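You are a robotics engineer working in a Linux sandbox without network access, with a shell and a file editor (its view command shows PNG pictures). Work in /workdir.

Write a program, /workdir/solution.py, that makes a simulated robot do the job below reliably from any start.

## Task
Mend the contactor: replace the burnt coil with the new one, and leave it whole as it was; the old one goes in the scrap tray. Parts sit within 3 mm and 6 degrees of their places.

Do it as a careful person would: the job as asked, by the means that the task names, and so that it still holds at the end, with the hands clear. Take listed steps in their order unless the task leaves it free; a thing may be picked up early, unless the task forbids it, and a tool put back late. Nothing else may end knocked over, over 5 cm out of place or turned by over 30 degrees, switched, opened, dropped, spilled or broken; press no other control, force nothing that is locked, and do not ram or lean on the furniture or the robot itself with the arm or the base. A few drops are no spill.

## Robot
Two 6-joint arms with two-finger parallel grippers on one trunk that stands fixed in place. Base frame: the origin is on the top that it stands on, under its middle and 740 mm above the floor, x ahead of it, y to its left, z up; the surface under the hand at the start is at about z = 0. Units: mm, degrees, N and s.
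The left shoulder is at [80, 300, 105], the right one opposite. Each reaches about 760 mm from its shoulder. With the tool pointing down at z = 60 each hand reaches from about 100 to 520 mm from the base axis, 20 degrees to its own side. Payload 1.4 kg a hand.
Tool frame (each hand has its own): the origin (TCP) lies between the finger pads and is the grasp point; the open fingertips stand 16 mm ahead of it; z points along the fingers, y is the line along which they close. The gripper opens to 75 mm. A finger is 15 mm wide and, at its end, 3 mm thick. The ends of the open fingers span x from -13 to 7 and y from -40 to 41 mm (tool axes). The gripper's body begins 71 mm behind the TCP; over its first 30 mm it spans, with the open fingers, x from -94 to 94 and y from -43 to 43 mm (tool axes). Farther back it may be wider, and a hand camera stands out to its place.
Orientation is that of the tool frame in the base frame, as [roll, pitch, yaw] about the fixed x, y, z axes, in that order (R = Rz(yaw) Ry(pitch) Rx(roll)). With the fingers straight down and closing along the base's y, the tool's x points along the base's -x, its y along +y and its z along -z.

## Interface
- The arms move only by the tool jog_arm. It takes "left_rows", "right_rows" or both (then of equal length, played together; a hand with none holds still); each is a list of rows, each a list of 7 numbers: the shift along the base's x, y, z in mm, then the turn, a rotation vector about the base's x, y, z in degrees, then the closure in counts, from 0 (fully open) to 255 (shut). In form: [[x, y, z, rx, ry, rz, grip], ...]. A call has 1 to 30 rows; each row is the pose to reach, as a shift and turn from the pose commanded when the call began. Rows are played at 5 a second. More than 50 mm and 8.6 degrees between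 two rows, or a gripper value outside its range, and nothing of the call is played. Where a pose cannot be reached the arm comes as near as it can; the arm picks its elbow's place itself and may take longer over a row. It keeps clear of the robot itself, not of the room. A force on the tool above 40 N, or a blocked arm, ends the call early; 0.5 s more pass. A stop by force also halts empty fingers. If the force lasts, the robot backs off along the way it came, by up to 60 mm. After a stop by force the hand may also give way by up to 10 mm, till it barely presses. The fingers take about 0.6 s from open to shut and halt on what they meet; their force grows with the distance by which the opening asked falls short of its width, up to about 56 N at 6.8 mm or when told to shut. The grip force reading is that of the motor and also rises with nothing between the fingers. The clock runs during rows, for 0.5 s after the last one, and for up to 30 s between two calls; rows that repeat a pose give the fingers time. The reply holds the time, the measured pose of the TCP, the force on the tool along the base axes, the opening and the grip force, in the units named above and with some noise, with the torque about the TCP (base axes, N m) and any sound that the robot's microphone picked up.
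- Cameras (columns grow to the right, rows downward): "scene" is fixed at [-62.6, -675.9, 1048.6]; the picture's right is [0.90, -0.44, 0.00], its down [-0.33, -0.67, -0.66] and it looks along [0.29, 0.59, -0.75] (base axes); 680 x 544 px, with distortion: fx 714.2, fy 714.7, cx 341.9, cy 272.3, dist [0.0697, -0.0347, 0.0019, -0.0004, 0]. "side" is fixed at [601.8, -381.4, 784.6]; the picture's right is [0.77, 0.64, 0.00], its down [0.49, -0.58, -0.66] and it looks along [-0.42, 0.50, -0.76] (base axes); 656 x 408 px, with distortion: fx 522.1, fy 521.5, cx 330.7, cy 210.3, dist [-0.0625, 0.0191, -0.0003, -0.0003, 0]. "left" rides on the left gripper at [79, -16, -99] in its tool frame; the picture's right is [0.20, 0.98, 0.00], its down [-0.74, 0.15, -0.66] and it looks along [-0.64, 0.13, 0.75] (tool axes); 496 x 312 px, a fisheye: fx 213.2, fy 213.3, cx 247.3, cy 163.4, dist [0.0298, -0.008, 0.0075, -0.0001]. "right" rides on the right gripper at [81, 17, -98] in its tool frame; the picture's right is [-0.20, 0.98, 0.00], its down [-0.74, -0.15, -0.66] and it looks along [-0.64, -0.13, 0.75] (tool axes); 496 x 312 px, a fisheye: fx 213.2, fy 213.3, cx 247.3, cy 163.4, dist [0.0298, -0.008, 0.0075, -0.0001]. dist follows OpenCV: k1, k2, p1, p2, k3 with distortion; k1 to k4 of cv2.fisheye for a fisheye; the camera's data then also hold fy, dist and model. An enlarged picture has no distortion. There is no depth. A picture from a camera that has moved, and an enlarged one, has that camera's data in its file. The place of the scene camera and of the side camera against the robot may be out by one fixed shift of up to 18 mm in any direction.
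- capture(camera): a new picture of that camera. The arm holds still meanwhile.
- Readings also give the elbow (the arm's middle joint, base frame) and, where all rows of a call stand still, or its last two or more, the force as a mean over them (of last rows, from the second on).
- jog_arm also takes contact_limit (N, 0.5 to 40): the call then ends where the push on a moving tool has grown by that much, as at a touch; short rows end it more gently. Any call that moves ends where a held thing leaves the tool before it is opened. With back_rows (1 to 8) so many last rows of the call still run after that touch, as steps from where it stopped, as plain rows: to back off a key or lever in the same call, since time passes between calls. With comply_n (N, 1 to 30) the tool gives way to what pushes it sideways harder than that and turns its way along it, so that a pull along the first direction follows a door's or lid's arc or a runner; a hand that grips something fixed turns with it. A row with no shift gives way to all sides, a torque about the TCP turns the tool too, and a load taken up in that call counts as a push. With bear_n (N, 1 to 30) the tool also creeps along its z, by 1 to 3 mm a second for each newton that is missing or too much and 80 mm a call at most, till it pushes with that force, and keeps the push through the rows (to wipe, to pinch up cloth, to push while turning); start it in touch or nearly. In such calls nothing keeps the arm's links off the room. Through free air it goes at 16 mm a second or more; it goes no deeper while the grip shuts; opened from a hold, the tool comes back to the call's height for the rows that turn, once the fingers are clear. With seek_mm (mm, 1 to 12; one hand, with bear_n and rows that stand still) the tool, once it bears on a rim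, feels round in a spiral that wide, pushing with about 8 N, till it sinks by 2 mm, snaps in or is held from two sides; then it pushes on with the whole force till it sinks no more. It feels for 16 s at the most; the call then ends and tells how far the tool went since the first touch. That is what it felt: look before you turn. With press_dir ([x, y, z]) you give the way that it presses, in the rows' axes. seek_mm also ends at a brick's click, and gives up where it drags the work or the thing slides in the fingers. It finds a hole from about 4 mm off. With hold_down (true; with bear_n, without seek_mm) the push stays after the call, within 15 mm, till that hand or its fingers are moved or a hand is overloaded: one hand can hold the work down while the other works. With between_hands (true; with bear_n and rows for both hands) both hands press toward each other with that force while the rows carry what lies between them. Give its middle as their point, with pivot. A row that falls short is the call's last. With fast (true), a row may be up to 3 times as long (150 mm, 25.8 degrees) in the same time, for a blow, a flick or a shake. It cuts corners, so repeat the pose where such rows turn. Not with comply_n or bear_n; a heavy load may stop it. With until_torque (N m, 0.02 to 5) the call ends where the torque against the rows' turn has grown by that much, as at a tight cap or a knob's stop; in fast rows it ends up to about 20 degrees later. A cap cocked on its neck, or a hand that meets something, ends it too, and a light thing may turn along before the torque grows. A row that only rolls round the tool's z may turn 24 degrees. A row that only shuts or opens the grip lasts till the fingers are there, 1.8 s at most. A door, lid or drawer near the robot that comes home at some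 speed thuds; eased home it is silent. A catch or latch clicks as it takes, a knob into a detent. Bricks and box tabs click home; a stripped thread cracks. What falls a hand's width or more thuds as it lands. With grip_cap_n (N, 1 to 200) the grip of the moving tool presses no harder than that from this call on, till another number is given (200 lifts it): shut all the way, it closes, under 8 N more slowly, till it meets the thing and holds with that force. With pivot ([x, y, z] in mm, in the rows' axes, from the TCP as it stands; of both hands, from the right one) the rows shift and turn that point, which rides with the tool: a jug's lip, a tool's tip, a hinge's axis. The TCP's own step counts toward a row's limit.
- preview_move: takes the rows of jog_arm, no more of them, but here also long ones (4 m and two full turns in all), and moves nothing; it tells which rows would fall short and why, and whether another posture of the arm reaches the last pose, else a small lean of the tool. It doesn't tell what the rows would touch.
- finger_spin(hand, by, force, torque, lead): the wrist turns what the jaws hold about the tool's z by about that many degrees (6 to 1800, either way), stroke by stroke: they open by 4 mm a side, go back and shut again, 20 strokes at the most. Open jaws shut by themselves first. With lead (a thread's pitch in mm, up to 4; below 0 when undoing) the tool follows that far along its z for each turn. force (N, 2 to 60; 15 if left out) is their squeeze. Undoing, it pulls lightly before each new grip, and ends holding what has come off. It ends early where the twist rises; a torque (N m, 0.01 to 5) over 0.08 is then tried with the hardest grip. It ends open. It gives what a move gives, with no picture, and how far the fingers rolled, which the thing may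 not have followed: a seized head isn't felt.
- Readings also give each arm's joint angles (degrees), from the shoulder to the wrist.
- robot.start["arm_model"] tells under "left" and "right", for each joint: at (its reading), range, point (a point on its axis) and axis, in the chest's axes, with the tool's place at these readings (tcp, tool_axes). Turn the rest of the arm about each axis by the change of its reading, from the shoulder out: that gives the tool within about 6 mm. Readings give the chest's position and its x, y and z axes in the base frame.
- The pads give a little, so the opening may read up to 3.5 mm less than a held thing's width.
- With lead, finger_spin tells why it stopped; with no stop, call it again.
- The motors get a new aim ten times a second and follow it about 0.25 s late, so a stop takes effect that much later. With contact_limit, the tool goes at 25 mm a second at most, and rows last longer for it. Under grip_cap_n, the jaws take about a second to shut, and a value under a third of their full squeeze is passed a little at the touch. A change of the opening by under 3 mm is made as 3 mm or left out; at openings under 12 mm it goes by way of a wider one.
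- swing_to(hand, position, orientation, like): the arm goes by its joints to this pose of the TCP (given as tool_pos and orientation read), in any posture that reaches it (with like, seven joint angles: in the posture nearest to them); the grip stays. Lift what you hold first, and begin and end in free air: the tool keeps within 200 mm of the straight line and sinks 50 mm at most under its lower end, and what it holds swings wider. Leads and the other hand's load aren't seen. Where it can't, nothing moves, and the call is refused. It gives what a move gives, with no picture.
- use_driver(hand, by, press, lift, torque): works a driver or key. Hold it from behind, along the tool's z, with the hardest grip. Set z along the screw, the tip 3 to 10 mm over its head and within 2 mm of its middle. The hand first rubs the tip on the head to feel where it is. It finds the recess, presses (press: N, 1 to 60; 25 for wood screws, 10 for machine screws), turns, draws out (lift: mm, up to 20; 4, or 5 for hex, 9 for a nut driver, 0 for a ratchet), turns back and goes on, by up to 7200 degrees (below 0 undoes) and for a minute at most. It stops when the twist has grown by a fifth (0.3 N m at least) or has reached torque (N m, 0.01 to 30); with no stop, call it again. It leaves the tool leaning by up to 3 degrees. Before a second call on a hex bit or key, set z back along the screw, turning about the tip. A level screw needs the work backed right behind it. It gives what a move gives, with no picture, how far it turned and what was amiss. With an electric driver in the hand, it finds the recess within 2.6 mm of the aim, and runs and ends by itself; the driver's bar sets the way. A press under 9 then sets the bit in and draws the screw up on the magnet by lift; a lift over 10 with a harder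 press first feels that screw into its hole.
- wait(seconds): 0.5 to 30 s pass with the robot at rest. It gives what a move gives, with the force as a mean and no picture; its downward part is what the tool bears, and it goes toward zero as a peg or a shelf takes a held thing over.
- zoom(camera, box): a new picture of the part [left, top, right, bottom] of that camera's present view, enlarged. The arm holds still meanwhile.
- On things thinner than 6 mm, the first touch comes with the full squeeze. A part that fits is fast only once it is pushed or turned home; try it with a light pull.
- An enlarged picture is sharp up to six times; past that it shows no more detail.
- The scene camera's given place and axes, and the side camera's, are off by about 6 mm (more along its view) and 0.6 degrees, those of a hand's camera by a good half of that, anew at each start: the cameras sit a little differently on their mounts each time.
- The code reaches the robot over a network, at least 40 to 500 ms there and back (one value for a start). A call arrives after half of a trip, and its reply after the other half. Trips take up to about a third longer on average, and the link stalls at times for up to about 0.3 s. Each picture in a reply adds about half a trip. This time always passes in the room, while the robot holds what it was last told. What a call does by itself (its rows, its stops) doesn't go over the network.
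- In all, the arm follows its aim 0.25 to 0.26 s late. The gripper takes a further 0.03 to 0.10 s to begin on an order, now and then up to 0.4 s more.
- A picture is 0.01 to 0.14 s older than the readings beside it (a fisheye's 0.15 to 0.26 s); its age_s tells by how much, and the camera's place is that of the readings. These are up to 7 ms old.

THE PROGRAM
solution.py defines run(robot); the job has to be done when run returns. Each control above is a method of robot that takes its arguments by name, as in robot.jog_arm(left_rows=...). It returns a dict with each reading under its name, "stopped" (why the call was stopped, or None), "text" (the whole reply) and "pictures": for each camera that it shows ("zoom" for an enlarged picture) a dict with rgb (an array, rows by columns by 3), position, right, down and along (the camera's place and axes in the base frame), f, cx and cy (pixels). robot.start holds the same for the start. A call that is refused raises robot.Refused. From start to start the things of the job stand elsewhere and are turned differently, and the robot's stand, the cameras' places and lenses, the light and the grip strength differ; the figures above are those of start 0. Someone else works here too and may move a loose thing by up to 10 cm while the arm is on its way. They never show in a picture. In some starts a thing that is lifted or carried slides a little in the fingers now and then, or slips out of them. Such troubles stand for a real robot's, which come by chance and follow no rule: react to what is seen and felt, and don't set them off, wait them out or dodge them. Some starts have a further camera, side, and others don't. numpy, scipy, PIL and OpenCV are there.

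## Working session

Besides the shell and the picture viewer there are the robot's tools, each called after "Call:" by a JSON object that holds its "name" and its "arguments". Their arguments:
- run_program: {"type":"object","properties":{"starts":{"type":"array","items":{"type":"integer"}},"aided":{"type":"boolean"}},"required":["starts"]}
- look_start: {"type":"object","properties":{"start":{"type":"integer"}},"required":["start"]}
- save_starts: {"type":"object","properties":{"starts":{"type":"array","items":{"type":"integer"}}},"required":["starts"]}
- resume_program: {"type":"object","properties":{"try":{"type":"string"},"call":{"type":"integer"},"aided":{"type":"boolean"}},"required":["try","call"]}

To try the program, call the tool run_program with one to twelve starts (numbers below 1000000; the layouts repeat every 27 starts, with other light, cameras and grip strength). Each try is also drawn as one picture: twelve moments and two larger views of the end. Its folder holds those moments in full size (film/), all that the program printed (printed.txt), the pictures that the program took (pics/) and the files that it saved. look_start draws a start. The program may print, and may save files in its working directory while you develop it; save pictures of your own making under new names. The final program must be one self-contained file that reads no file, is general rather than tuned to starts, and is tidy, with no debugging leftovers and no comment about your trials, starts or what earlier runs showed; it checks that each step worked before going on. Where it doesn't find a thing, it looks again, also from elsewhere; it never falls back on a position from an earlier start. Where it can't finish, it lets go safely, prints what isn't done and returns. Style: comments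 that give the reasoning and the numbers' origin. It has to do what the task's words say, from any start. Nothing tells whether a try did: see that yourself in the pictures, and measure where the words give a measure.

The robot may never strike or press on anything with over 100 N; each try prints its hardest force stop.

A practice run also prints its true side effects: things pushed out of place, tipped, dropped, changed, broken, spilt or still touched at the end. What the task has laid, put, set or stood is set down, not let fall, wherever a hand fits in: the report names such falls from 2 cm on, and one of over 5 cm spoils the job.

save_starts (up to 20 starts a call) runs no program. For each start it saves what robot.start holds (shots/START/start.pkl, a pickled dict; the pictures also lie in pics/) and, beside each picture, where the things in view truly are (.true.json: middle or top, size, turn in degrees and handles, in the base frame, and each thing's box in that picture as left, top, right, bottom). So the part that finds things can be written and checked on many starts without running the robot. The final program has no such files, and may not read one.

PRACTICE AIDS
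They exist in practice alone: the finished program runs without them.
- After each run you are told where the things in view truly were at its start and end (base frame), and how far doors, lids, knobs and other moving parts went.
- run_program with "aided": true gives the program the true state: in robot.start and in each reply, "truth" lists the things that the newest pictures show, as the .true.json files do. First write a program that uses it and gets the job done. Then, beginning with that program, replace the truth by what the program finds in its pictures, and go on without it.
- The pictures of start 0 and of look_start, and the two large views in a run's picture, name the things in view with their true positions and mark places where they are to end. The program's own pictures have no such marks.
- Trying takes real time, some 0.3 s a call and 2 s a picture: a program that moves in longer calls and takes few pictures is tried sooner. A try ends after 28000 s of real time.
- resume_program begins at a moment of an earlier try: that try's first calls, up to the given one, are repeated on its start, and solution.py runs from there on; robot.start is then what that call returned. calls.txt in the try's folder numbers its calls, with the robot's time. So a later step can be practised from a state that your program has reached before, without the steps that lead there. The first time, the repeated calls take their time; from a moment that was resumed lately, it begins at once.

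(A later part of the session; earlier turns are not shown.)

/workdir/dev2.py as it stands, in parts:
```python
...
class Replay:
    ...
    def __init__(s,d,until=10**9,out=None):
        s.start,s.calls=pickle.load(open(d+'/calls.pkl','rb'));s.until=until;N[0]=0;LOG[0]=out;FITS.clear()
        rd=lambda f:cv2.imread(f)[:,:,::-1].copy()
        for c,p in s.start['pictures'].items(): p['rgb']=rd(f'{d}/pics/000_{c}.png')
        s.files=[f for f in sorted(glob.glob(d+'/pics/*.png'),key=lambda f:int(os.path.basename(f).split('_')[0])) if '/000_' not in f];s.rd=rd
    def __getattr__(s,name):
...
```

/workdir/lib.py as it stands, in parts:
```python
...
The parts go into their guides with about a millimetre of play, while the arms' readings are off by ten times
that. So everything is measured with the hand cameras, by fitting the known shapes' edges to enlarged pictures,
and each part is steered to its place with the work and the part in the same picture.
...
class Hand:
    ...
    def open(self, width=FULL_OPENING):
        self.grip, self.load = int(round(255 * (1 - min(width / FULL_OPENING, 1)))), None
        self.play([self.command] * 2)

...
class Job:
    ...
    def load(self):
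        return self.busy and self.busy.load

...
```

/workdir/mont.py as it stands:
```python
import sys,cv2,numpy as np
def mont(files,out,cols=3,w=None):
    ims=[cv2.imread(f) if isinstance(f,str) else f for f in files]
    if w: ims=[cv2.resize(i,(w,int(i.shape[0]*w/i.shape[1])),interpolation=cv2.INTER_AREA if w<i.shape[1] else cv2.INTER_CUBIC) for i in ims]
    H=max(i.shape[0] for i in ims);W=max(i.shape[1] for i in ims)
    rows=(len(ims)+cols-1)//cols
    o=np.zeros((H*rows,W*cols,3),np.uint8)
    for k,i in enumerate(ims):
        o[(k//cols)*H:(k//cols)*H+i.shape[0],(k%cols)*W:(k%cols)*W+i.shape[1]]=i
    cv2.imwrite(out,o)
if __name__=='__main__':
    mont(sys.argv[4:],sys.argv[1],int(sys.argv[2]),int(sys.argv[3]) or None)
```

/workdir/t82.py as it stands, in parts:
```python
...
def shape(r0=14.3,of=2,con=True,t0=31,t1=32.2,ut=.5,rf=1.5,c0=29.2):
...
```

```bash
cd /workdir && sed -n 1,140p src/c_vision.py
```

```text
# ----------------------------------------------------------------------------------------------
# Vision: a shape's edges are projected into a picture and drawn to the edges found there.
# ----------------------------------------------------------------------------------------------

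# A true fit finds 70 to 99 % of the edges, but a shape in a wrong lie can still find 60 %, and the spring even more.
GOOD, FAIR, SURE, CERTAIN = 0.45, 0.55, 0.7, 0.82


class View:
    """A picture without distortion; T is the camera's pose, as well as it is known."""

    def __init__(self, picture, scale=1.0):
        self.rgb = cv2.resize(picture["rgb"], None, fx=scale, fy=scale, interpolation=cv2.INTER_AREA)
        self.f = scale * picture["f"]
        self.centre = (np.array([picture["cx"], picture["cy"]]) + 0.5) * scale - 0.5
        axes = np.array([picture["right"], picture["down"], picture["along"]]).T
        self.T = pose(Rotation.from_matrix(axes).as_matrix(), picture["position"])
        self.smooth = cv2.GaussianBlur(self.rgb.astype(np.float32), (0, 0), 0.7)

    def pixels(self, X):
        return X[..., :2] / np.maximum(X[..., 2:], 1e-3) * self.f + self.centre

    def rays(self, uv):
        return np.c_[(uv - self.centre) / self.f, np.ones(len(uv))]

    def inside(self, uv, border=3):
        return ((uv > border) & (uv < np.array(self.rgb.shape[1::-1]) - 1 - border)).all(-1)

    def on_level(self, uv, z):
        """Where these pixels' rays cross the height z."""
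        rays = self.rays(np.asarray(uv, float)) @ self.T[:3, :3].T
        return self.T[:3, 3] + rays * ((z - self.T[2, 3]) / np.minimum(rays[:, 2:], -1e-3))


class WideView(View):
    """A hand camera's whole picture, through its fisheye lens."""

    def __init__(self, picture):
        super().__init__(picture)
        self.dist = picture["dist"]

    def pixels(self, X):
        r = np.linalg.norm(X[..., :2], axis=-1, keepdims=True) + 1e-9
        angle = np.minimum(np.arctan2(r, X[..., 2:]), 1.5)
        return X[..., :2] / r * self.radius(angle) + self.centre

    def radius(self, angle):
        return self.f * angle * np.polyval([*self.dist[::-1], 1], angle ** 2)

    def rays(self, uv):
        angles, r = np.linspace(0, 1.5, 100), np.linalg.norm(uv - self.centre, axis=1)[:, None] + 1e-9
        return np.c_[(uv - self.centre) / r * np.tan(np.interp(r, self.radius(angles), angles)), np.ones(len(uv))]

    def shows(self, X):
        """The lens's round picture ends about 65 degrees from its axis, and is poor beyond 60."""
        return self.inside(self.pixels(X)) & (X[..., 2] > 0.5 * np.linalg.norm(X, axis=-1))

    def box_for(self, X):
        """The box to enlarge so that these points show, as far as they lie within the lens's angle.

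        An enlargement is the undistorted square round the box's corners, which towards the lens's rim is
        much wider than the box. So the box's sides are moved till its corners span just the points.
        """
        def sides(span):
            (left, top), (right, bottom), (x, y) = *span, span.mean(0)
            uv = self.pixels(np.array([(left, y, 1), (x, top, 1), (right, y, 1), (x, bottom, 1)]))
            return uv[range(4), [0, 1, 0, 1]].reshape(2, 2)
        flat = X[:, :2] / np.maximum(X[:, 2:], 1e-3)
        flat /= np.maximum(np.linalg.norm(flat, axis=1)[:, None] / np.tan(np.radians(60)), 1)
        wanted = sides(np.array([flat.min(0), flat.max(0)])) + [[-5], [5]]
        box, limit = wanted.copy(), np.array(self.rgb.shape[1::-1])
        for _ in range(20):
            corners = self.rays(np.array([(u, v) for u in box[:, 0] for v in box[:, 1]]))[:, :2]
            box += 0.4 * (wanted - sides(np.array([corners.min(0), corners.max(0)])))
            low = np.clip(np.minimum(box[0], box.mean(0) - 12), 0, limit - 24)
            box = np.array([low, np.clip(box[1], low + 24, limit)])
        return [int(round(v)) for v in box.ravel()]


def trace(scene, rays):
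    """Depth, colour, normal and index of what each ray meets; scene lists (shape, pose in the camera)."""
    depth, normal = np.full(len(rays), np.inf), np.zeros((len(rays), 3))
    colour, which = np.tile(np.array(MAT, float), (len(rays), 1)), np.full(len(rays), -1)
    for k, (shape, T) in enumerate(scene):
        corners = apply(T, shape.hull)
        near = np.arange(len(rays))
        if corners[:, 2].min() > 1:
            flat = corners[:, :2] / corners[:, 2:]
            near = np.flatnonzero(((rays[:, :2] >= flat.min(0)) & (rays[:, :2] <= flat.max(0))).all(1))
        if len(near) and corners[:, 2].max() > 1:
            d, c, n = shape.cast(inv(T)[:3, 3], rays[near] @ T[:3, :3])
            first = d < depth[near]
            i = near[first]
            depth[i], colour[i], normal[i], which[i] = d[first], c[first], n[first] @ T[:3, :3].T, k
    return depth, colour, normal, which


def hue(colour):
    """Colour without its brightness; the added 30 keeps the grain of dark pixels out of it."""
    return (colour + 10) / (colour.sum(-1, keepdims=True) + 30)


class Edges:
    """The edge points of a shape that a view should show, with the colours due on their two sides."""

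    def __init__(self, view, shape, T, others=()):
        scene = [(shape, T), *others]
        X, along = shape.outline(T)
        uv = view.pixels(X)
        tangent = view.pixels(X + 0.01 * along) - uv
        length = np.linalg.norm(tangent, axis=1)
        # An edge that points at the camera has no direction in the picture.
        i = np.flatnonzero((X[:, 2] > 20) & view.inside(uv) & (length > 0.002 * view.f / np.abs(X[:, 2])))
        i = i[trace(scene, view.rays(uv[i]))[0] > X[i, 2] - 0.35]
        normal = np.c_[-tangent[i, 1], tangent[i, 0]] / length[i, None]
        a, b = (trace(scene, view.rays(uv[i] + s * 0.8 * normal)) for s in (-1, 1))
        # It shows only where colour, facing or depth differ across it.
        real = ((np.abs(a[1] - b[1]).max(1) > 1) | (np.linalg.norm(a[2] - b[2], axis=1) > 0.9)
                | (np.abs(np.minimum(a[0], 1e4) - np.minimum(b[0], 1e4)) > 5))
        self.view, self.X, self.uv, self.normal = view, X[i][real], uv[i][real], normal[real]
        before, after = a[1][real], b[1][real]
        # Shading changes brightness up to about twofold, so only a larger step has a sure sign.
        ratio = np.log(after.sum(1) / before.sum(1))
        self.brighter = np.sign(ratio) * (np.abs(ratio) > 0.75)
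        step = hue(after) - hue(before)
        self.tint = step * (np.linalg.norm(step, axis=1) > 0.07)[:, None]
        self.sure = (self.brighter != 0) | self.tint.any(1)

    def __len__(self):
        return len(self.X)

    def candidates(self, reach, count):
        """Offsets (pixels, along the normal) and weights of the best edges within reach of each point."""
        s = np.arange(-reach - 2, reach + 3.0)
        tangent = np.c_[self.normal[:, 1], -self.normal[:, 0]]
        strip = 0
        for k in (-1.5, 0, 1.5):
            at = (self.uv[:, None] + s[:, None] * self.normal[:, None] + k * tangent[:, None]).astype(np.float32)
            strip = strip + cv2.remap(self.view.smooth, at[..., 0], at[..., 1], cv2.INTER_LINEAR,
                                      borderMode=cv2.BORDER_REPLICATE) / 3
```

```bash
cd /workdir && cat > t96.py <<'E'
import sys,pickle,glob,os,cv2,numpy as np
from dv import mont
d=sys.argv[1];start,calls=pickle.load(open(d+'/calls.pkl','rb'))
files=[f for f in sorted(glob.glob(d+'/pics/*.png'),key=lambda f:int(os.path.basename(f).split('_')[0])) if '/000_' not in f]
at={};k=0
for n,c in enumerate(calls,1):
    for p in c[2]['pictures']: at[n]=files[k];k+=1
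ims=[]
for n in map(int,sys.argv[2:]):
    n=min(at,key=lambda m:abs(m-n));im=cv2.imread(at[n]);s=400/max(im.shape[:2]);im=cv2.resize(im,None,fx=s,fy=s,interpolation=cv2.INTER_AREA)
    o=np.zeros((400,400,3),np.uint8);o[:im.shape[0],:im.shape[1]]=im;cv2.putText(o,f'{n} {calls[n-1][0]}',(4,16),0,.55,(0,0,255),2);ims.append(o)
mont(ims,'v/a.png',3)
E
python3 t96.py runs/044_start197 596 604 606 623 633 705; awk -F'[][]' '$2>=604 && $2<=623' runs/044_start197/log.txt | cut -c1-120 | head -40
```

```text
[604]     fit CARRIER q=0.67 n=514 f=1850 d=[-1.5 -2.2  0.8 -0.5  0.6  0.4]
[604]     fit CARRIER q=0.67 n=514 f=1850 d=[ 0.1  0.2 -0.  -0.  -0.  -0. ]
[604]     fit CARRIER q=0.35 n=470 f=861 d=[-15.3   5.2  -1.5   4.   14.9   5.8]
[604]     fit CARRIER q=0.22 n=472 f=861 d=[  4.5  -5.5  -6.6 -11.6 -11.9  -6.4]
[604]     fit CARRIER q=0.40 n=516 f=861 d=[-5.4  1.6  4.3 13.6 -2.8  3.8]
[604]     fit CARRIER q=0.26 n=504 f=861 d=[  2.3   6.5   4.1  12.1 -11.5  -0.8]
[604]     fit CARRIER q=0.31 n=559 f=861 d=[  3.    6.    8.   15.5 -17.2  -5.5]
[604]     fit CARRIER q=0.38 n=503 f=861 d=[  8.2  -1.1   5.  -14.6  -4.4   8.4]
[604]     fit CARRIER q=0.32 n=523 f=861 d=[-5.6  0.1 10.2 -5.8 19.8  3.6]
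[604]     fit CARRIER q=0.30 n=466 f=861 d=[  2.4  -5.7  -1.4  -2.2 -20.5 -19.3]
[604]     fit CARRIER q=0.31 n=518 f=861 d=[-13.  -12.6  -3.  -14.7   3.8   0.7]
[604]     fit CARRIER q=0.22 n=506 f=861 d=[11.4  7.7  0.5 13.1 -5.3 -4.3]
[604]     fit CARRIER q=0.34 n=552 f=861 d=[  1.5  -2.1   7.2  -1.1 -12.7   6.5]
[604]     fit CARRIER q=0.30 n=464 f=861 d=[ -2.7  -4.6   6.8 -16.2   7.4   0.3]
[604]     fit CARRIER q=0.28 n=493 f=861 d=[-21.7  -4.8   1.7  -2.3  26.4  -4.5]
[604]     fit CARRIER q=0.39 n=524 f=861 d=[-2.2  0.7  7.4  2.1 12.9 -4.1]
[604]     fit CARRIER q=0.31 n=438 f=861 d=[ 2.1 -4.5 17.2 -7.7  5.1 14. ]
[604]     fit CARRIER q=0.37 n=522 f=861 d=[-4.8  3.7 12.  13.9 13.9  7.6]
[604]     fit CARRIER q=0.30 n=455 f=861 d=[-3.4  1.3 -1.6 -3.5 -5.4  3. ]
[604]     fit CARRIER q=0.30 n=556 f=861 d=[-11.9  -3.1  -1.6 -15.4  19.5  -5.2]
[604]     fit CARRIER q=0.28 n=365 f=861 d=[-3.2  6.5  2.3  7.1  4.4  6.8]
[604]     fit CARRIER q=0.25 n=407 f=861 d=[ 1.4 -0.2  4.   9.4 -3.8 -8.4]
[604]     fit CARRIER q=0.38 n=323 f=861 d=[ 14.5   7.    1.5   3.9 -10.9  15.1]
[604]     fit CARRIER q=0.33 n=508 f=861 d=[ -0.3  -5.6  -0.1 -11.4  -3.4   3.1]
[604]     fit CARRIER q=0.32 n=444 f=861 d=[ 7.9 -0.6  4.4 -8.6 -7.   5.4]
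[604]     fit CARRIER q=0.21 n=580 f=861 d=[  4.4   2.5   5.    4.1 -15.5   7.9]
[604]     fit CARRIER q=0.23 n=522 f=861 d=[  3.7  -9.6   4.   -1.6 -11.    2.5]
[604]     fit CARRIER q=0.40 n=379 f=861 d=[-11.1  -4.9   4.6  -0.9  19.2  14.6]
[604]     fit CARRIER q=0.29 n=521 f=861 d=[-1.3  1.9 -1.6  1.4  3.4  5.8]
[604]     fit CARRIER q=0.32 n=438 f=861 d=[-6.2  2.5 -6.1 -3.9 12.7 -0.8]
[604]     fit CARRIER q=0.34 n=435 f=861 d=[-4.9  0.5 -1.9  6.8 17.  15. ]
[604]     fit CARRIER q=0.27 n=613 f=861 d=[ 1.9 -2.3  2.3  6.5 -7.8  8.5]
[604]     fit CARRIER q=0.38 n=323 f=861 d=[-7.7 -7.2  1.1 -5.5 -0.3 14.7]
[604]     fit CARRIER q=0.30 n=479 f=861 d=[ -0.5   4.3  16.8  19.5 -12.2  10.2]
[604]     fit CARRIER q=0.28 n=597 f=861 d=[-4.8 -6.3  5.3 -1.4 -4.7 -9.4]
[604] > find cover t=1765.5
[604] > pick_out right cover   t=1765.5
[604]   route right n=44 top=199
[605] > pick_out right cover    t=1787.5
[606]     fit COVER q=0.18 n=1000 f=369 d=[ 10.5   3.2  -3.3   0.4  -0.  -17.6]
```

View /workdir/v/a.png

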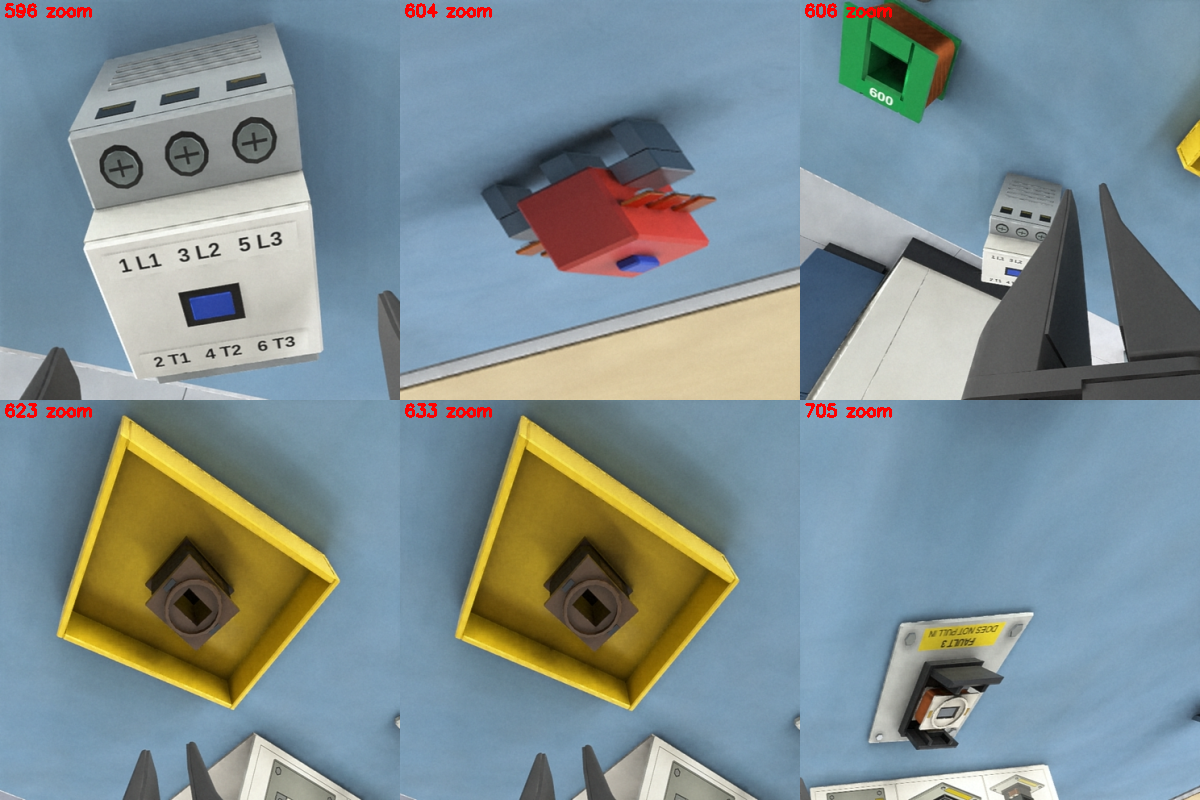

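```bash
cd /workdir && wc -l src/*.py && cat src/h_job.py
```

```text
   225 src/a_geometry.py
   113 src/b_models.py
   231 src/c_vision.py
    76 src/d_kinematics.py
   324 src/e_hand.py
   361 src/f_bench.py
   328 src/g_planner.py
   604 src/h_job.py
  2262 total
# ----------------------------------------------------------------------------------------------
# The job.
# ----------------------------------------------------------------------------------------------

# Lookouts of the left hand (mirrored for the right): position, pitch, yaw. The first three are over 5 cm
# above the contactor and short of the leaflet, wherever those stand. At the last a hand waits, swung aside.
LOOKOUTS = [((220, 300, 165), 0, -25), ((230, 150, 190), 8, -10), ((220, 190, 185), 8, -60),
            ((340, 300, 200), 15, -55), ((210, 360, 165), 0, 35), ((120, 440, 165), 0, 70)]


def gap_between(shape, A, B):
    """How far the corners of a shape at A are from those at B: sideways at its foot, and in height."""
    foot = np.array([(x, y, 0) for x in (shape.low[0], shape.high[0]) for y in (shape.low[1], shape.high[1])])
    gap = apply(A, foot) - apply(B, foot)
    return np.linalg.norm(gap[:, :2], axis=1).max(), gap[:, 2].mean()


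def travelled(shape, A, B):
    """The longest way that a corner of the shape goes from pose A to pose B."""
    return np.linalg.norm(apply(A, shape.hull) - apply(B, shape.hull), axis=1).max()


class Job:
    def __init__(self, robot):
        self.robot = robot
        self.hands = [Hand(robot, "left", 1), Hand(robot, "right", -1)]
        self.bench = Bench()
        self.planner = Planner(self.bench, self.hands)
        self.busy = None  # the hand that is away from where it waits
        self.way_up = None  # while that hand is down among things: the height from which it came
        self.fast = False  # whether the cover has been pressed home
        self.shaken = False  # whether the parts in the contactor may have been knocked since they were last seen
        self.failures = 0  # troubles since a part was last put somewhere
        self.rearranged = []  # the parts moved aside, and the shoves, since a part last got to its place

    @property
    def load(self):
        return self.busy and self.busy.load

    # -- getting about

    def lookout(self, hand, k):
        (x, y, z), pitch, yaw = LOOKOUTS[k]
        return hand.within_limits(hand.arm.joints(aimed((x, hand.side * y, z), pitch, hand.side * yaw)), 3)

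    def travel(self, hand, q):
        """Takes a hand to a posture in free air. Only one hand is out over the work at a time."""
        if self.busy is not hand:
            self.withdraw()
        self.busy = hand
        if np.abs(q - hand.q).max() > 1:
            hand.follow(self.planner.route(hand, q), 32)

    def withdraw(self):
        if self.busy:
            self.travel(self.busy, self.lookout(self.busy, -1))
        self.busy = None

    def back_out(self, hand):
        if self.way_up is not None:
            hand.rise(self.way_up)
        self.way_up = None

    def get_clear(self, hand):
        """A part can slide down in the fingers, so the hand rises till the part is seen to hang in free air."""
        for extra in (4, 10, 16, 22):  # a loaded arm can stay a centimetre under its command
            lack = self.planner.lacking(hand)
            if not lack:
                return
            hand.rise(hand.tool[2, 3] + lack + extra)
            self.look(hand)
        raise Trouble(f"the {hand.load.name} does not get clear")

    def carry(self, hand, q):
        """Takes the load to a posture. Before the way narrows it is looked at; returns False if it has slid."""
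        path, hold = self.planner.route(hand, q), hand.hold
        roomy = np.flatnonzero(np.linalg.norm((hand.tool_at(path) - hand.tool_at(q))[:, :3, 3], axis=1) > 70)
        if len(roomy) > 4:
            hand.follow(path[:roomy[-1] + 1], 14)
            path = path[roomy[-1] + 1:]
            self.look(hand)
            if travelled(hand.load.shape, hold, hand.hold) > 6:
                return False
        hand.follow(path, 14)
        return True

    # -- looking

    def look(self, hand, thing=None, freedom=STANDING, needed=FAIR):
        """One close view: corrects the hand by the base, and measures its load and this thing anew.

        Returns whether the thing is where it should be; if not, it is no longer known.
        """
        bench, load = self.bench, hand.load
        with_base = (thing is None and load is None) or size((hand.tool[:3, 3] - bench.base.middle)[:2]) < 70
        points = [apply(bench.base.T, BASE.hull)] if with_base else []
        points += [apply(thing.T, thing.shape.hull)] if thing else []
        points += [apply(hand.tool @ hand.hold, load.shape.hull)] if load else []
        view = hand.zoom(np.vstack(points))
        if load:
            self.check_load(hand, view)
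        if with_base and not self.take_bearings(hand, view) and thing is None:
            return False
        if thing:
            fit = bench.measure(hand, view, thing, thing.T, freedom)
            if fit.count < 60 and fit.quality <= FAIR:
                return thing.known  # it is hidden from here, which tells nothing
            thing.known = fit.quality > needed
            if not thing.known:
                return False
            hand.believe(fit)
            thing.T = fit.place
        return True

    def take_bearings(self, hand, view):
        """Corrects the hand by the base. Returns whether that was found.

        It is bolted down, so if it does not show at its place, the hand is farther off than it knew.
        Then all that was learned about its errors is doubted again, and a wider view is searched.
        """
        base, learned = self.bench.base, (hand.error, hand.doubt)
        fit = self.bench.measure(hand, view, base, base.T, FIXED)
        if fit.quality <= GOOD:
            hand.doubt = hand.doubt + np.diag(ERROR_SPREAD ** 2.0)
            view = hand.zoom(box_about(base.middle, 170, 60))
            hand.believe(self.bench.measure(hand, view, base, base.T, FIXED))
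            fit = self.bench.measure(hand, view, base, base.T, FIXED)  # now with the right edges hidden
            if fit.quality <= SURE:
                hand.error, hand.doubt = learned
                return False
        hand.believe(fit)
        return True

    def check_load(self, hand, view):
        """Measures how the part sits in the fingers. It can slide along the pads and turn between them."""
        part, best = hand.load, None
        scene = hand.in_front()[:1] + [(shape, inv(hand.camera) @ T) for shape, T in self.bench.scene()]
        # It mostly slides down. Flat faces can also slide sideways, by up to half their width.
        slides = product((0,) if part.round else (0, 14, -14, 28, -28), (0, 10, 20))
        guesses = [(0, 0, (1.5, 0.7, 1.5, 1.5, 2, 1.5))] + [(*slide, (6, 1, 6, 3, 10, 3)) for slide in slides]
        for aside, down, spread in guesses:
            guess = inv(hand.camera) @ raised(hand.tool @ shift(aside, 0, 0) @ hand.hold, -down)
            fit = Fit(view, part.shape, guess, spread, scene, inv(hand.hold) @ shift(*PAD))
            if not (aside or down) and fit.count < 60 and fit.quality <= GOOD:
                return  # it is hidden from the camera, which tells nothing
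            hold = hand.mount @ fit.T
            on_pads = part.bulk[0].distance(apply(inv(hold), [PAD]))[0] < 11  # the fingertips reach 10 mm past that
            if on_pads and fit.quality > (SURE if aside else GOOD) and fit.beats(best):
                best = fit
                # A fit that comes back to the last one is right, even where grey on grey makes it faint.
                if fit.quality > SURE or travelled(part.shape, hold, hand.hold) < 1.2:
                    break
        if best is None:
            raise Trouble(f"the {part.name} is not seen in the fingers")
        hand.hold = hand.mount @ best.T

    def prepare(self):
        """Lifts the hands from where they start, finds each camera's place on its hand and swings them aside."""
        for hand in (hand for hand in self.hands if hand.mount is hand.listed_mount):
            way = line(hand.read, hand.arm.forward(self.lookout(hand, 0)))
            hand.follow(hand.within_limits(hand.arm.joints(way)), 32)
            for k in (0, 4, 5):
                self.travel(hand, self.lookout(hand, k))
                if hand.find_mount():
                    break
            else:
                raise Trouble(f"the {hand.name} camera does not show the fingers")
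            hand.open(NARROW)
            self.withdraw()

    def survey(self):
        """Finds the contactor and the leaflet, and charts the bare mat."""
        bench = self.bench
        fits = sorted(filter(None, map(self.find_contactor, self.hands)), key=lambda found: -found[1].quality)
        if not fits:
            raise Trouble("the contactor was not found")
        gap = between(fits[0][1].place, fits[-1][1].place)
        if size(gap[:3]) > 120 or size(gap[3:]) > 20:  # more than the hands' errors can make
            fits, gap = fits[:1], np.zeros(6)
        # Each hand errs in its own way. The room's frame is laid halfway, and both hands are tied to it.
        middle = moved(fits[0][1].place, gap / 2)
        bench.base.put_at(shift(*middle[:2, 3], 0) @ spin(0, 0, heading(middle)))
        for hand, fit in fits:
            hand.believe(fit)
            hand.anchor(bench.base.T @ spin(0, 0, -heading(fit.place)) @ shift(*-fit.place[:2, 3], 0))
        for part in (bench.old, bench.spring, bench.carrier, bench.cover):
            part.put_at(bench.seat(part))
        bench.sights.clear()
        self.look_round((0, 1))
        # The robot's own mast stands where the readings put it, which is a little off in the room's frame.
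        offsets = [hand.tool_at(q) - hand.arm.forward(q) for hand in self.hands for q in [self.lookout(hand, 1)]]
        bench.stand.T = shift(*np.mean(offsets, axis=0)[:2, 3], 0)
        bench.place_leaflet()

    def find_contactor(self, hand):
        """Its fault label, 18 x 80 mm of yellow, gives it away; so do the leaflet's drawings, till they are fitted."""
        bench, whole = self.bench, Thing("contactor", WHOLE)
        for k in range(3):
            self.travel(hand, self.lookout(hand, k))
            bench.glance(hand)
            labels = [patch.mean(0) for patch in bench.yellow_patches(8) if 15 < len(patch) < 250]
            for label in sorted(labels, key=size)[:4]:
                fit = bench.recognise(hand, whole, label, 80, bench.lies(whole, label))
                if fit:
                    return hand, fit
        return None

    def go_and_see(self, hand, k):
        """Takes a hand to a lookout, unless something stands there, and corrects it by the base."""
        q = self.lookout(hand, k)
        if min(self.planner.body_room(hand, q[None])[0],
               self.planner.room(apply(hand.tool_at(q), finger_points(NARROW))).min()) < 15:
            return False
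        self.travel(hand, q)
        if hand.width > NARROW + 5:
            hand.open(NARROW)
        if hand.faces(self.bench.base.middle):
            self.look(hand)
        return True

    def look_round(self, lookouts):
        """Adds the sights from these lookouts to the chart, and returns its odd patches."""
        for hand, k in product(self.hands, lookouts):
            if self.go_and_see(hand, k):
                self.bench.glance(hand)
        return self.bench.chart()

    def pick_out(self, hand, thing, centre, reach, thorough=True):
        """Whether the hand, as it stands, finds the thing near this point."""
        lists = self.bench.lies(thing, centre)
        lists = lists if thorough else [next(lists)]
        fit = hand.faces(centre) and self.bench.recognise(hand, thing, centre, reach, lists)
        if fit:
            hand.believe(fit)
            # The shapes look the same after a half turn, so the heading that is nearer to the old one is kept.
            flip = thing.T is not None and thing.shape is not SPRING and abs(heading(inv(fit.place) @ thing.T)) > 90
            thing.put_at(fit.place @ spin(0, 0, 180 * flip))
        return bool(fit)

    def seek(self, thing, centre, reach, views, thorough=True):
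        """Looks for the thing near a point from so many of the lookouts that see it best."""
        def hindrance(choice):
            """How far off and how slanting the sight is; being hidden counts as a metre more."""
            hand, k = choice
            room = inv(hand.tool_at(self.lookout(hand, k)) @ hand.mount)
            X = apply(room, box_about(centre, 25, 30))
            depth = np.maximum(X[:, 2], 1)
            scene = [(finger_shape(NARROW), inv(hand.mount))] + [(shape, room @ T) for shape, T in self.bench.scene()]
            hidden = ~hand.lens.shows(X) | (trace(scene, X / depth[:, None])[0] < depth - 40)
            return np.mean((X ** 2).sum(1) / depth + 1000 * hidden)
        for hand, k in sorted(product(self.hands, range(len(LOOKOUTS) - 1)), key=hindrance):
            if views and self.go_and_see(hand, k):
                if self.pick_out(hand, thing, centre, reach, thorough):
                    return True
                views -= 1
        return False

    def find(self, thing):
        """Looks for a thing where it was last, then wherever the chart has an odd patch, from ever more lookouts."""
        bench = self.bench
        if thing.T is not None:
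            centre = thing.middle * (1, 1, 0)
            if self.busy and self.pick_out(self.busy, thing, centre, 75) or self.seek(thing, centre, 110, views=1):
                return
            bench.sights.clear()
        for lookouts, views in (((), 1) if bench.sights else ((0, 1), 1)), ((2, 3, 4), 2):
            centres = self.look_round(lookouts)
            if thing.T is not None:
                centres += [other.middle * (1, 1, 0) for other in (bench.base, bench.tray) if other.known]
            centres.sort(key=lambda centre: size(centre - (bench.base if thing.T is None else thing).middle))
            # What has not been handled yet stands upright; the rest may have fallen over.
            modes = (False,) if thing.T is None else (False, True)
            if any(self.seek(thing, centre, 55, views, thorough) for thorough in modes for centre in centres):
                bench.chart()
                return
        bench.sights.clear()
        raise Trouble(f"the {thing.name} was not found")

    # -- taking and putting

    def is_in(self, part, place):
        """Whether the part, as last seen, is in this place."""
        bench = self.bench
        if not part.known or place == "tray" and bench.tray.T is None:
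            return False
        if place == "seat":
            gap = between(part.like(bench.seat(part), part.T), part.T)
            return size(gap[:2]) < 2.6 and abs(gap[2]) < 1.6 and size(gap[3:]) < 4.5  # 3 mm and 6 degrees are asked
        if place == "tray":
< truncated lines 300-308 >
...oticed is on it a second time.
        """
        bench = self.bench
        if len(self.rearranged) > 10:
            raise Trouble(f"no way is found for the {part.name}")
        others = [other for other in bench.parts if other is not part and self.is_in(other, "table")]
        for thing in [bench.tray, *others]:
            thing.known = False
            self.find(thing)
        bench.sights.clear()
        self.look_round((0, 1))
        crowded = part, {"seat": bench.base, "tray": bench.tray}.get(place, part)
        gaps = {other: min(thing.distance(apply(other.T, other.skin)).min() for thing in crowded) for other in others}
        near = [other for other in sorted(others, key=gaps.get) if gaps[other] < 65]  # nearer than they would be put
        # None is moved a second time before a shove has been tried.
        aside = [which for which in [part, *near] if self.rearranged.count(which) <= self.rearranged.count("shove")]
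        grip = self.planner.taking(dict.fromkeys([(part, place), *product(aside, ["table"])]))
        self.rearranged.append(grip[0] if grip else "shove")
        return grip

    def steer(self, hand, part, now, goal, tolerance):
        """Looks and corrects till now() is within tolerance of goal(); both are poses of this part.

        The joints stick and slip by some tenths of a millimetre, so this is a matter of trying till it fits.
        """
        for attempt in range(12):
            if not self.look(hand, None if hand.load else part, SEATED):
                raise Trouble("the work is not seen")
            sideways, height = gap_between(part.shape, now(), goal())
            if sideways < tolerance * (1 + attempt / 8) and -1 - attempt / 8 < height < 1 + tolerance:
                return
            hand.nudge(goal() @ inv(now()) @ hand.tool, now()[:3, 3])
        raise Trouble("the hand does not settle")

    def take(self, part, place):
        """Grips the part and lifts it into free air. Returns early where it has been moved meanwhile."""
        grip = self.planner.taking([(part, place)]) or self.way_round(part, place)
        if grip is None:
            self.shove(part)
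            return
        part, hand, grasp, width, column = grip
        planned, freedom = part.T, STANDING if self.is_in(part, "table") else SEATED
        self.shaken |= freedom is SEATED and not self.is_in(part, "seat")
        self.travel(hand, hand.joints_for(raised(planned @ grasp, column.empty)))
        hand.open(column.opening)

        def target():
            """The grasp keeps the planned heading, which matters where the part is round."""
            return part.like(part.T, planned)
        if not self.look(hand, part, freedom):
            return
        if part is self.bench.cover:
            part.T = part.T @ self.bench.cover_turn(hand, part.T)
        if part is self.bench.new and self.bench.coil_reversed(hand):
            part.turn_over()
            return
        if gap_between(part.shape, planned, target())[0] > 8:
            return
        hand.straight(raised(target() @ grasp, column.empty))
        self.way_up = hand.tool[2, 3]
        if size(hand.straight(raised(target() @ grasp, 2))[:3]) > 10:
            raise Trouble(f"the fingers met something beside the {part.name}")
        self.steer(hand, part, lambda: hand.tool @ inv(grasp), target, 1.3)
        hand.shut(part.force)
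        if abs(hand.width - width) > 4:
            raise Trouble(f"the fingers did not close on the {part.name}")
        hand.load, hand.hold, start = part, inv(hand.tool) @ part.T, hand.tool
        part.put_at(None, known=False)
        self.way_up, self.fast = start[2, 3] + column.loaded, False
        if not hand.pull_out(column.loaded):
            # A part that has been cocked in its guides only jams the more, so it is set back for a new grip.
            hand.straight(start, pace=5, free=False)
            self.release(hand, column.opening, column.empty)
            raise Trouble(f"the {part.name} does not come free")
        self.way_up = None
        self.look(hand)

    def shove(self, part):
        """Pushes a part out of a corner into which it has fallen. Afterwards it has to be found again."""
        plan = part.heights.min() < 12 and self.planner.shoving(part)  # on the table or on the contactor's plate
        if not plan:
            part.known = False  # it may have been seen wrongly
            raise Trouble(f"no hand can get at the {part.name}")
        (hand, start, rise, push), planned = plan, part.middle
        self.travel(hand, hand.joints_for(raised(start, rise)))
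        hand.open(NARROW)
        if not self.look(hand, part) or size(part.middle - planned) > 8:
            return
        start = shift(*part.middle - planned) @ start
        hand.straight(raised(start, rise))
        self.way_up = hand.tool[2, 3]
        if size(hand.straight(start)[:3]) > 10:
            raise Trouble(f"the fingers met something beside the {part.name}")
        part.put_at(push @ part.T, known=False)
        hand.straight(push @ start, pace=4, free=False)
        hand.straight(shift(*0.8 * push[:3, 3]) @ start, free=False)
        self.back_out(hand)

    def put(self, hand, place):
        """Takes the load to this place, or to a stop on the way, and leaves it there, unless the place has changed."""
        part, bench = hand.load, self.bench
        self.get_clear(hand)
        place, goal, column = self.planner.leaving(hand, place)
        if not self.carry(hand, hand.joints_for(raised(goal, column.loaded) @ inv(hand.hold))):
            return
        if place == "tray":
            planned = bench.tray.T
            if not (self.look(hand, bench.tray, needed=SURE) or self.pick_out(hand, bench.tray, planned[:3, 3], 110)):
                bench.strike_out(planned[:3, 3], 190)  # someone may have moved it by 100 mm
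                return
            if gap_between(TRAY, planned, bench.tray.T)[0] > 12:
                return
            goal = bench.tray.T @ inv(planned) @ goal
        elif place == "table":
            self.look(hand)
            if not bench.still_bare(hand, apply(goal, part.shape.middle), part.radius + 10):
                bench.strike_out(apply(goal, part.shape.middle), part.radius)
                return
        self.way_up = (raised(goal, column.loaded) @ inv(hand.hold))[2, 3]
        if place != "seat":
            self.set_down(hand, goal)
        elif not self.insert(hand, goal, column.loaded):
            return
        self.release(hand, column.opening, column.empty)
        self.look(hand, part, SEATED, SURE if part is bench.spring else FAIR)
        self.failures = 0
        if place != "table":
            self.planner.mishaps.clear()
            self.rearranged.clear()

    def release(self, hand, opening, rise):
        hand.load.put_at(hand.tool @ hand.hold, known=False)
        self.way_up = hand.tool[2, 3] + rise
        hand.open(opening)
        self.back_out(hand)

    def set_down(self, hand, goal):
        """Away from the contactor the table's height is known to about 5 mm, so the last stretch goes by touch."""
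        hand.straight(raised(goal, 8) @ inv(hand.hold))
        if not hand.lower(25) or (hand.tool @ hand.hold)[2, 3] > goal[2, 3] + 12:
            self.bench.strike_out(goal[:3, 3], hand.load.radius)
            raise Trouble(f"the {hand.load.name} does not get down to the table")

    def insert(self, hand, seat, top):
        """Lines the part up just over its guides and lets it down. Returns False if what is under it is amiss."""
        part, bench = hand.load, self.bench

        def now():
            return hand.tool @ hand.hold

        def height():
            return now()[2, 3] - seat[2, 3]
        self.steer(hand, part, now, lambda: raised(part.like(seat, now()), min(height(), top)), 3)
        under = bench.parts[bench.parts.index(part) - 1]
        if self.shaken and under is not bench.old:
            self.shaken = False
            if not (self.look(hand, under, SEATED) and self.is_in(under, "seat")):
                self.way_up = None
                return False
        if part is bench.spring:
            self.tip_in(hand, seat)
            return True
        for attempt in range(4):
            # Each new attempt aims 1 mm aside, in case the pictures mislead.
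            goal = shift(*min(attempt, 1) * apply(spin(0, 0, 120 * attempt), (1, 0, 0))) @ seat
            self.steer(hand, part, now, lambda: raised(part.like(goal, now()), part.entry + 2.5), 0.7)
            if hand.lower(height() - part.entry + 3.5):
                hand.feel_round()
            if 8 < height() < part.entry - 1.5:
                hand.straight(raised(part.like(seat, now()), 3) @ inv(hand.hold), pace=5, free=False)
            hand.lower(height() + 3)
            self.look(hand)
            if part is bench.cover and height() < 8:
                self.press(hand)
                return True
            if height() < 3:
                return True
        self.shaken = True
        raise Trouble(f"the {part.name} stops short of its seat")

    def tip_in(self, hand, seat):
        """The spring has under a millimetre of play in the coil's ring, and neither is chamfered.

        So it is tilted by 9 degrees, which puts its far edge 4.5 mm under its near one. That edge is dipped in
        2.5 mm short of its place and pushed with 3 N against the ring, which centres it. There it is righted.
        """
        part = hand.load
        across = level(hand.tool[:3, 1]) * (1 if hand.slack(hand.q) > 10 else -1)  # or the other way, for the wrist
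        away = np.cross(across, UP)
        to_edge = part.shape.high[0] * away
        tilted = turned(part.like(seat, hand.tool @ hand.hold), seat[:3, 3] + to_edge, 9 * across)
        over = shift(*(part.entry + 1.5) * UP - 2.5 * away) @ tilted
        self.steer(hand, part, lambda: hand.tool @ hand.hold, lambda: over, 0.9)
        hand.lower(3, push=4)
        hand.bear(3 * away - UP)
        T = hand.tool @ hand.hold
        path = [turned(hand.tool, T[:3, 3] + to_edge, -tilt * across) for tilt in np.linspace(0, lean(T), 6)[1:]]
        hand.follow(hand.joints_for(np.array(path)) + hand.leads(3 * away - 3 * UP), pace=4, free=False)
        hand.relax()

    def press(self, hand):
        """Pushes till the cover snaps on, which takes 25 N at most."""
        for force in range(10, 35, 4):
            stop = hand.bear(-force * UP)
            snapped = "snap" in hand.reply["text"]
            if stop or snapped:
                break
        hand.relax()
        if not snapped:
            # The microphone may have missed it. A pull of 4 N is too little to open it again.
            start = hand.tool[2, 3]
            hand.bear(4 * UP)
            hand.relax()
            if hand.tool[2, 3] > start + 2.5:
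                raise Trouble("the cover has not snapped on")
        self.fast = True

    def unload(self):
        """The last resort with a load that can be brought nowhere: it is lowered onto whatever is under it."""
        if self.load:
            hand = self.busy
            for _ in range(25):
                if hand.straight(raised(hand.tool, -12), pace=5, free=False)[2] < -9:
                    break
            hand.relax()
            self.release(hand, hand.width + 13, 2 * hand.load.radius)

    def recover(self):
        """After a trouble: backs out the way the hand came, and finds out whether it still has its load."""
        hand, part = self.busy, self.load
        if hand is None:
            return
        hand.friction = FRICTION  # what was learned while something was in the way is wrong
        hand.relax()
        if part and hand.width < NARROW:
            # It has fallen, so it is now somewhere under the fingertips.
            part.put_at(hand.tool @ hand.hold, known=False)
            part.T = raised(part.T, -min(part.heights.min(), part.heights.max() - hand.tool[2, 3] + 30))
            hand.open(NARROW)
            self.way_up, self.shaken = max(hand.tool[2, 3] + 20, self.way_up or 0, 120), True
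        elif not part and hand.grip == 255:
            hand.open(max(hand.width, 30) + 13)
        self.back_out(hand)
        if self.failures > 4:
            self.unload()

    # -- the order of the work

    def remaining(self):
        """The steps still to do, as (part, place), in the leaflet's order."""
        bench = self.bench
        steps = [(bench.old, "tray")] + [(part, "seat") for part in bench.parts[1:]]
        while steps and self.is_in(*steps[0]) and (steps[0][0] is not bench.cover or self.fast):
            steps.pop(0)
        return steps

    def advance(self):
        """Does the one thing that the state of the bench calls for. Returns whether the job is done."""
        bench = self.bench
        if not bench.leaflet.known:
            self.prepare()
            self.survey()
        lost = [thing for thing in [bench.tray, *bench.parts] if not thing.known and thing is not self.load]
        if lost:
            self.put(self.busy, "table") if self.load else self.find(lost[0])
            return False
        steps = self.remaining()
        if not steps:
            self.withdraw()
            return True
        # Whatever is in the tray or on the contactor out of its turn goes to the table first, from the top down.
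        top = max((part for part, _ in steps if part.known and not self.is_in(part, "table")),
                  key=lambda part: (self.is_in(part, "tray"), part.heights.max()), default=steps[0][0])
        part, place = steps[0] if top is steps[0][0] else (top, "table")
        if self.load:
            self.put(self.busy, place if self.load is part and self.failures < 2 else "table")
        else:
            self.take(part, place)
        return False

    def run(self):
        """Eight takes and eight puts do the job; the other rounds are for mishaps."""
        troubles, trouble = (Trouble, self.robot.Refused, np.linalg.LinAlgError), None
        for _ in range(80):
            try:
                if trouble:
                    self.recover()
                trouble = None
                if self.advance():
                    print("The contactor is mended, and the burnt coil is in the scrap tray.")
                    return
            except troubles as error:
                trouble, self.failures = error, self.failures + 1
                self.planner.mishaps.append((self.busy or self.hands[0]).tool)
                if self.failures > 8:
                    break
        for step in (self.recover, self.unload, self.withdraw):
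            try:
                step()
            except troubles as error:
                print(f"Could not clear the hands away: {error}")
        left = ", ".join(f"{part.name} into its {place}" for part, place in self.remaining())
        print(f"Giving up ({trouble or 'too many mishaps'}). Not done: {left or 'clearing the hands away'}.")


def run(robot):
    Job(robot).run()
```

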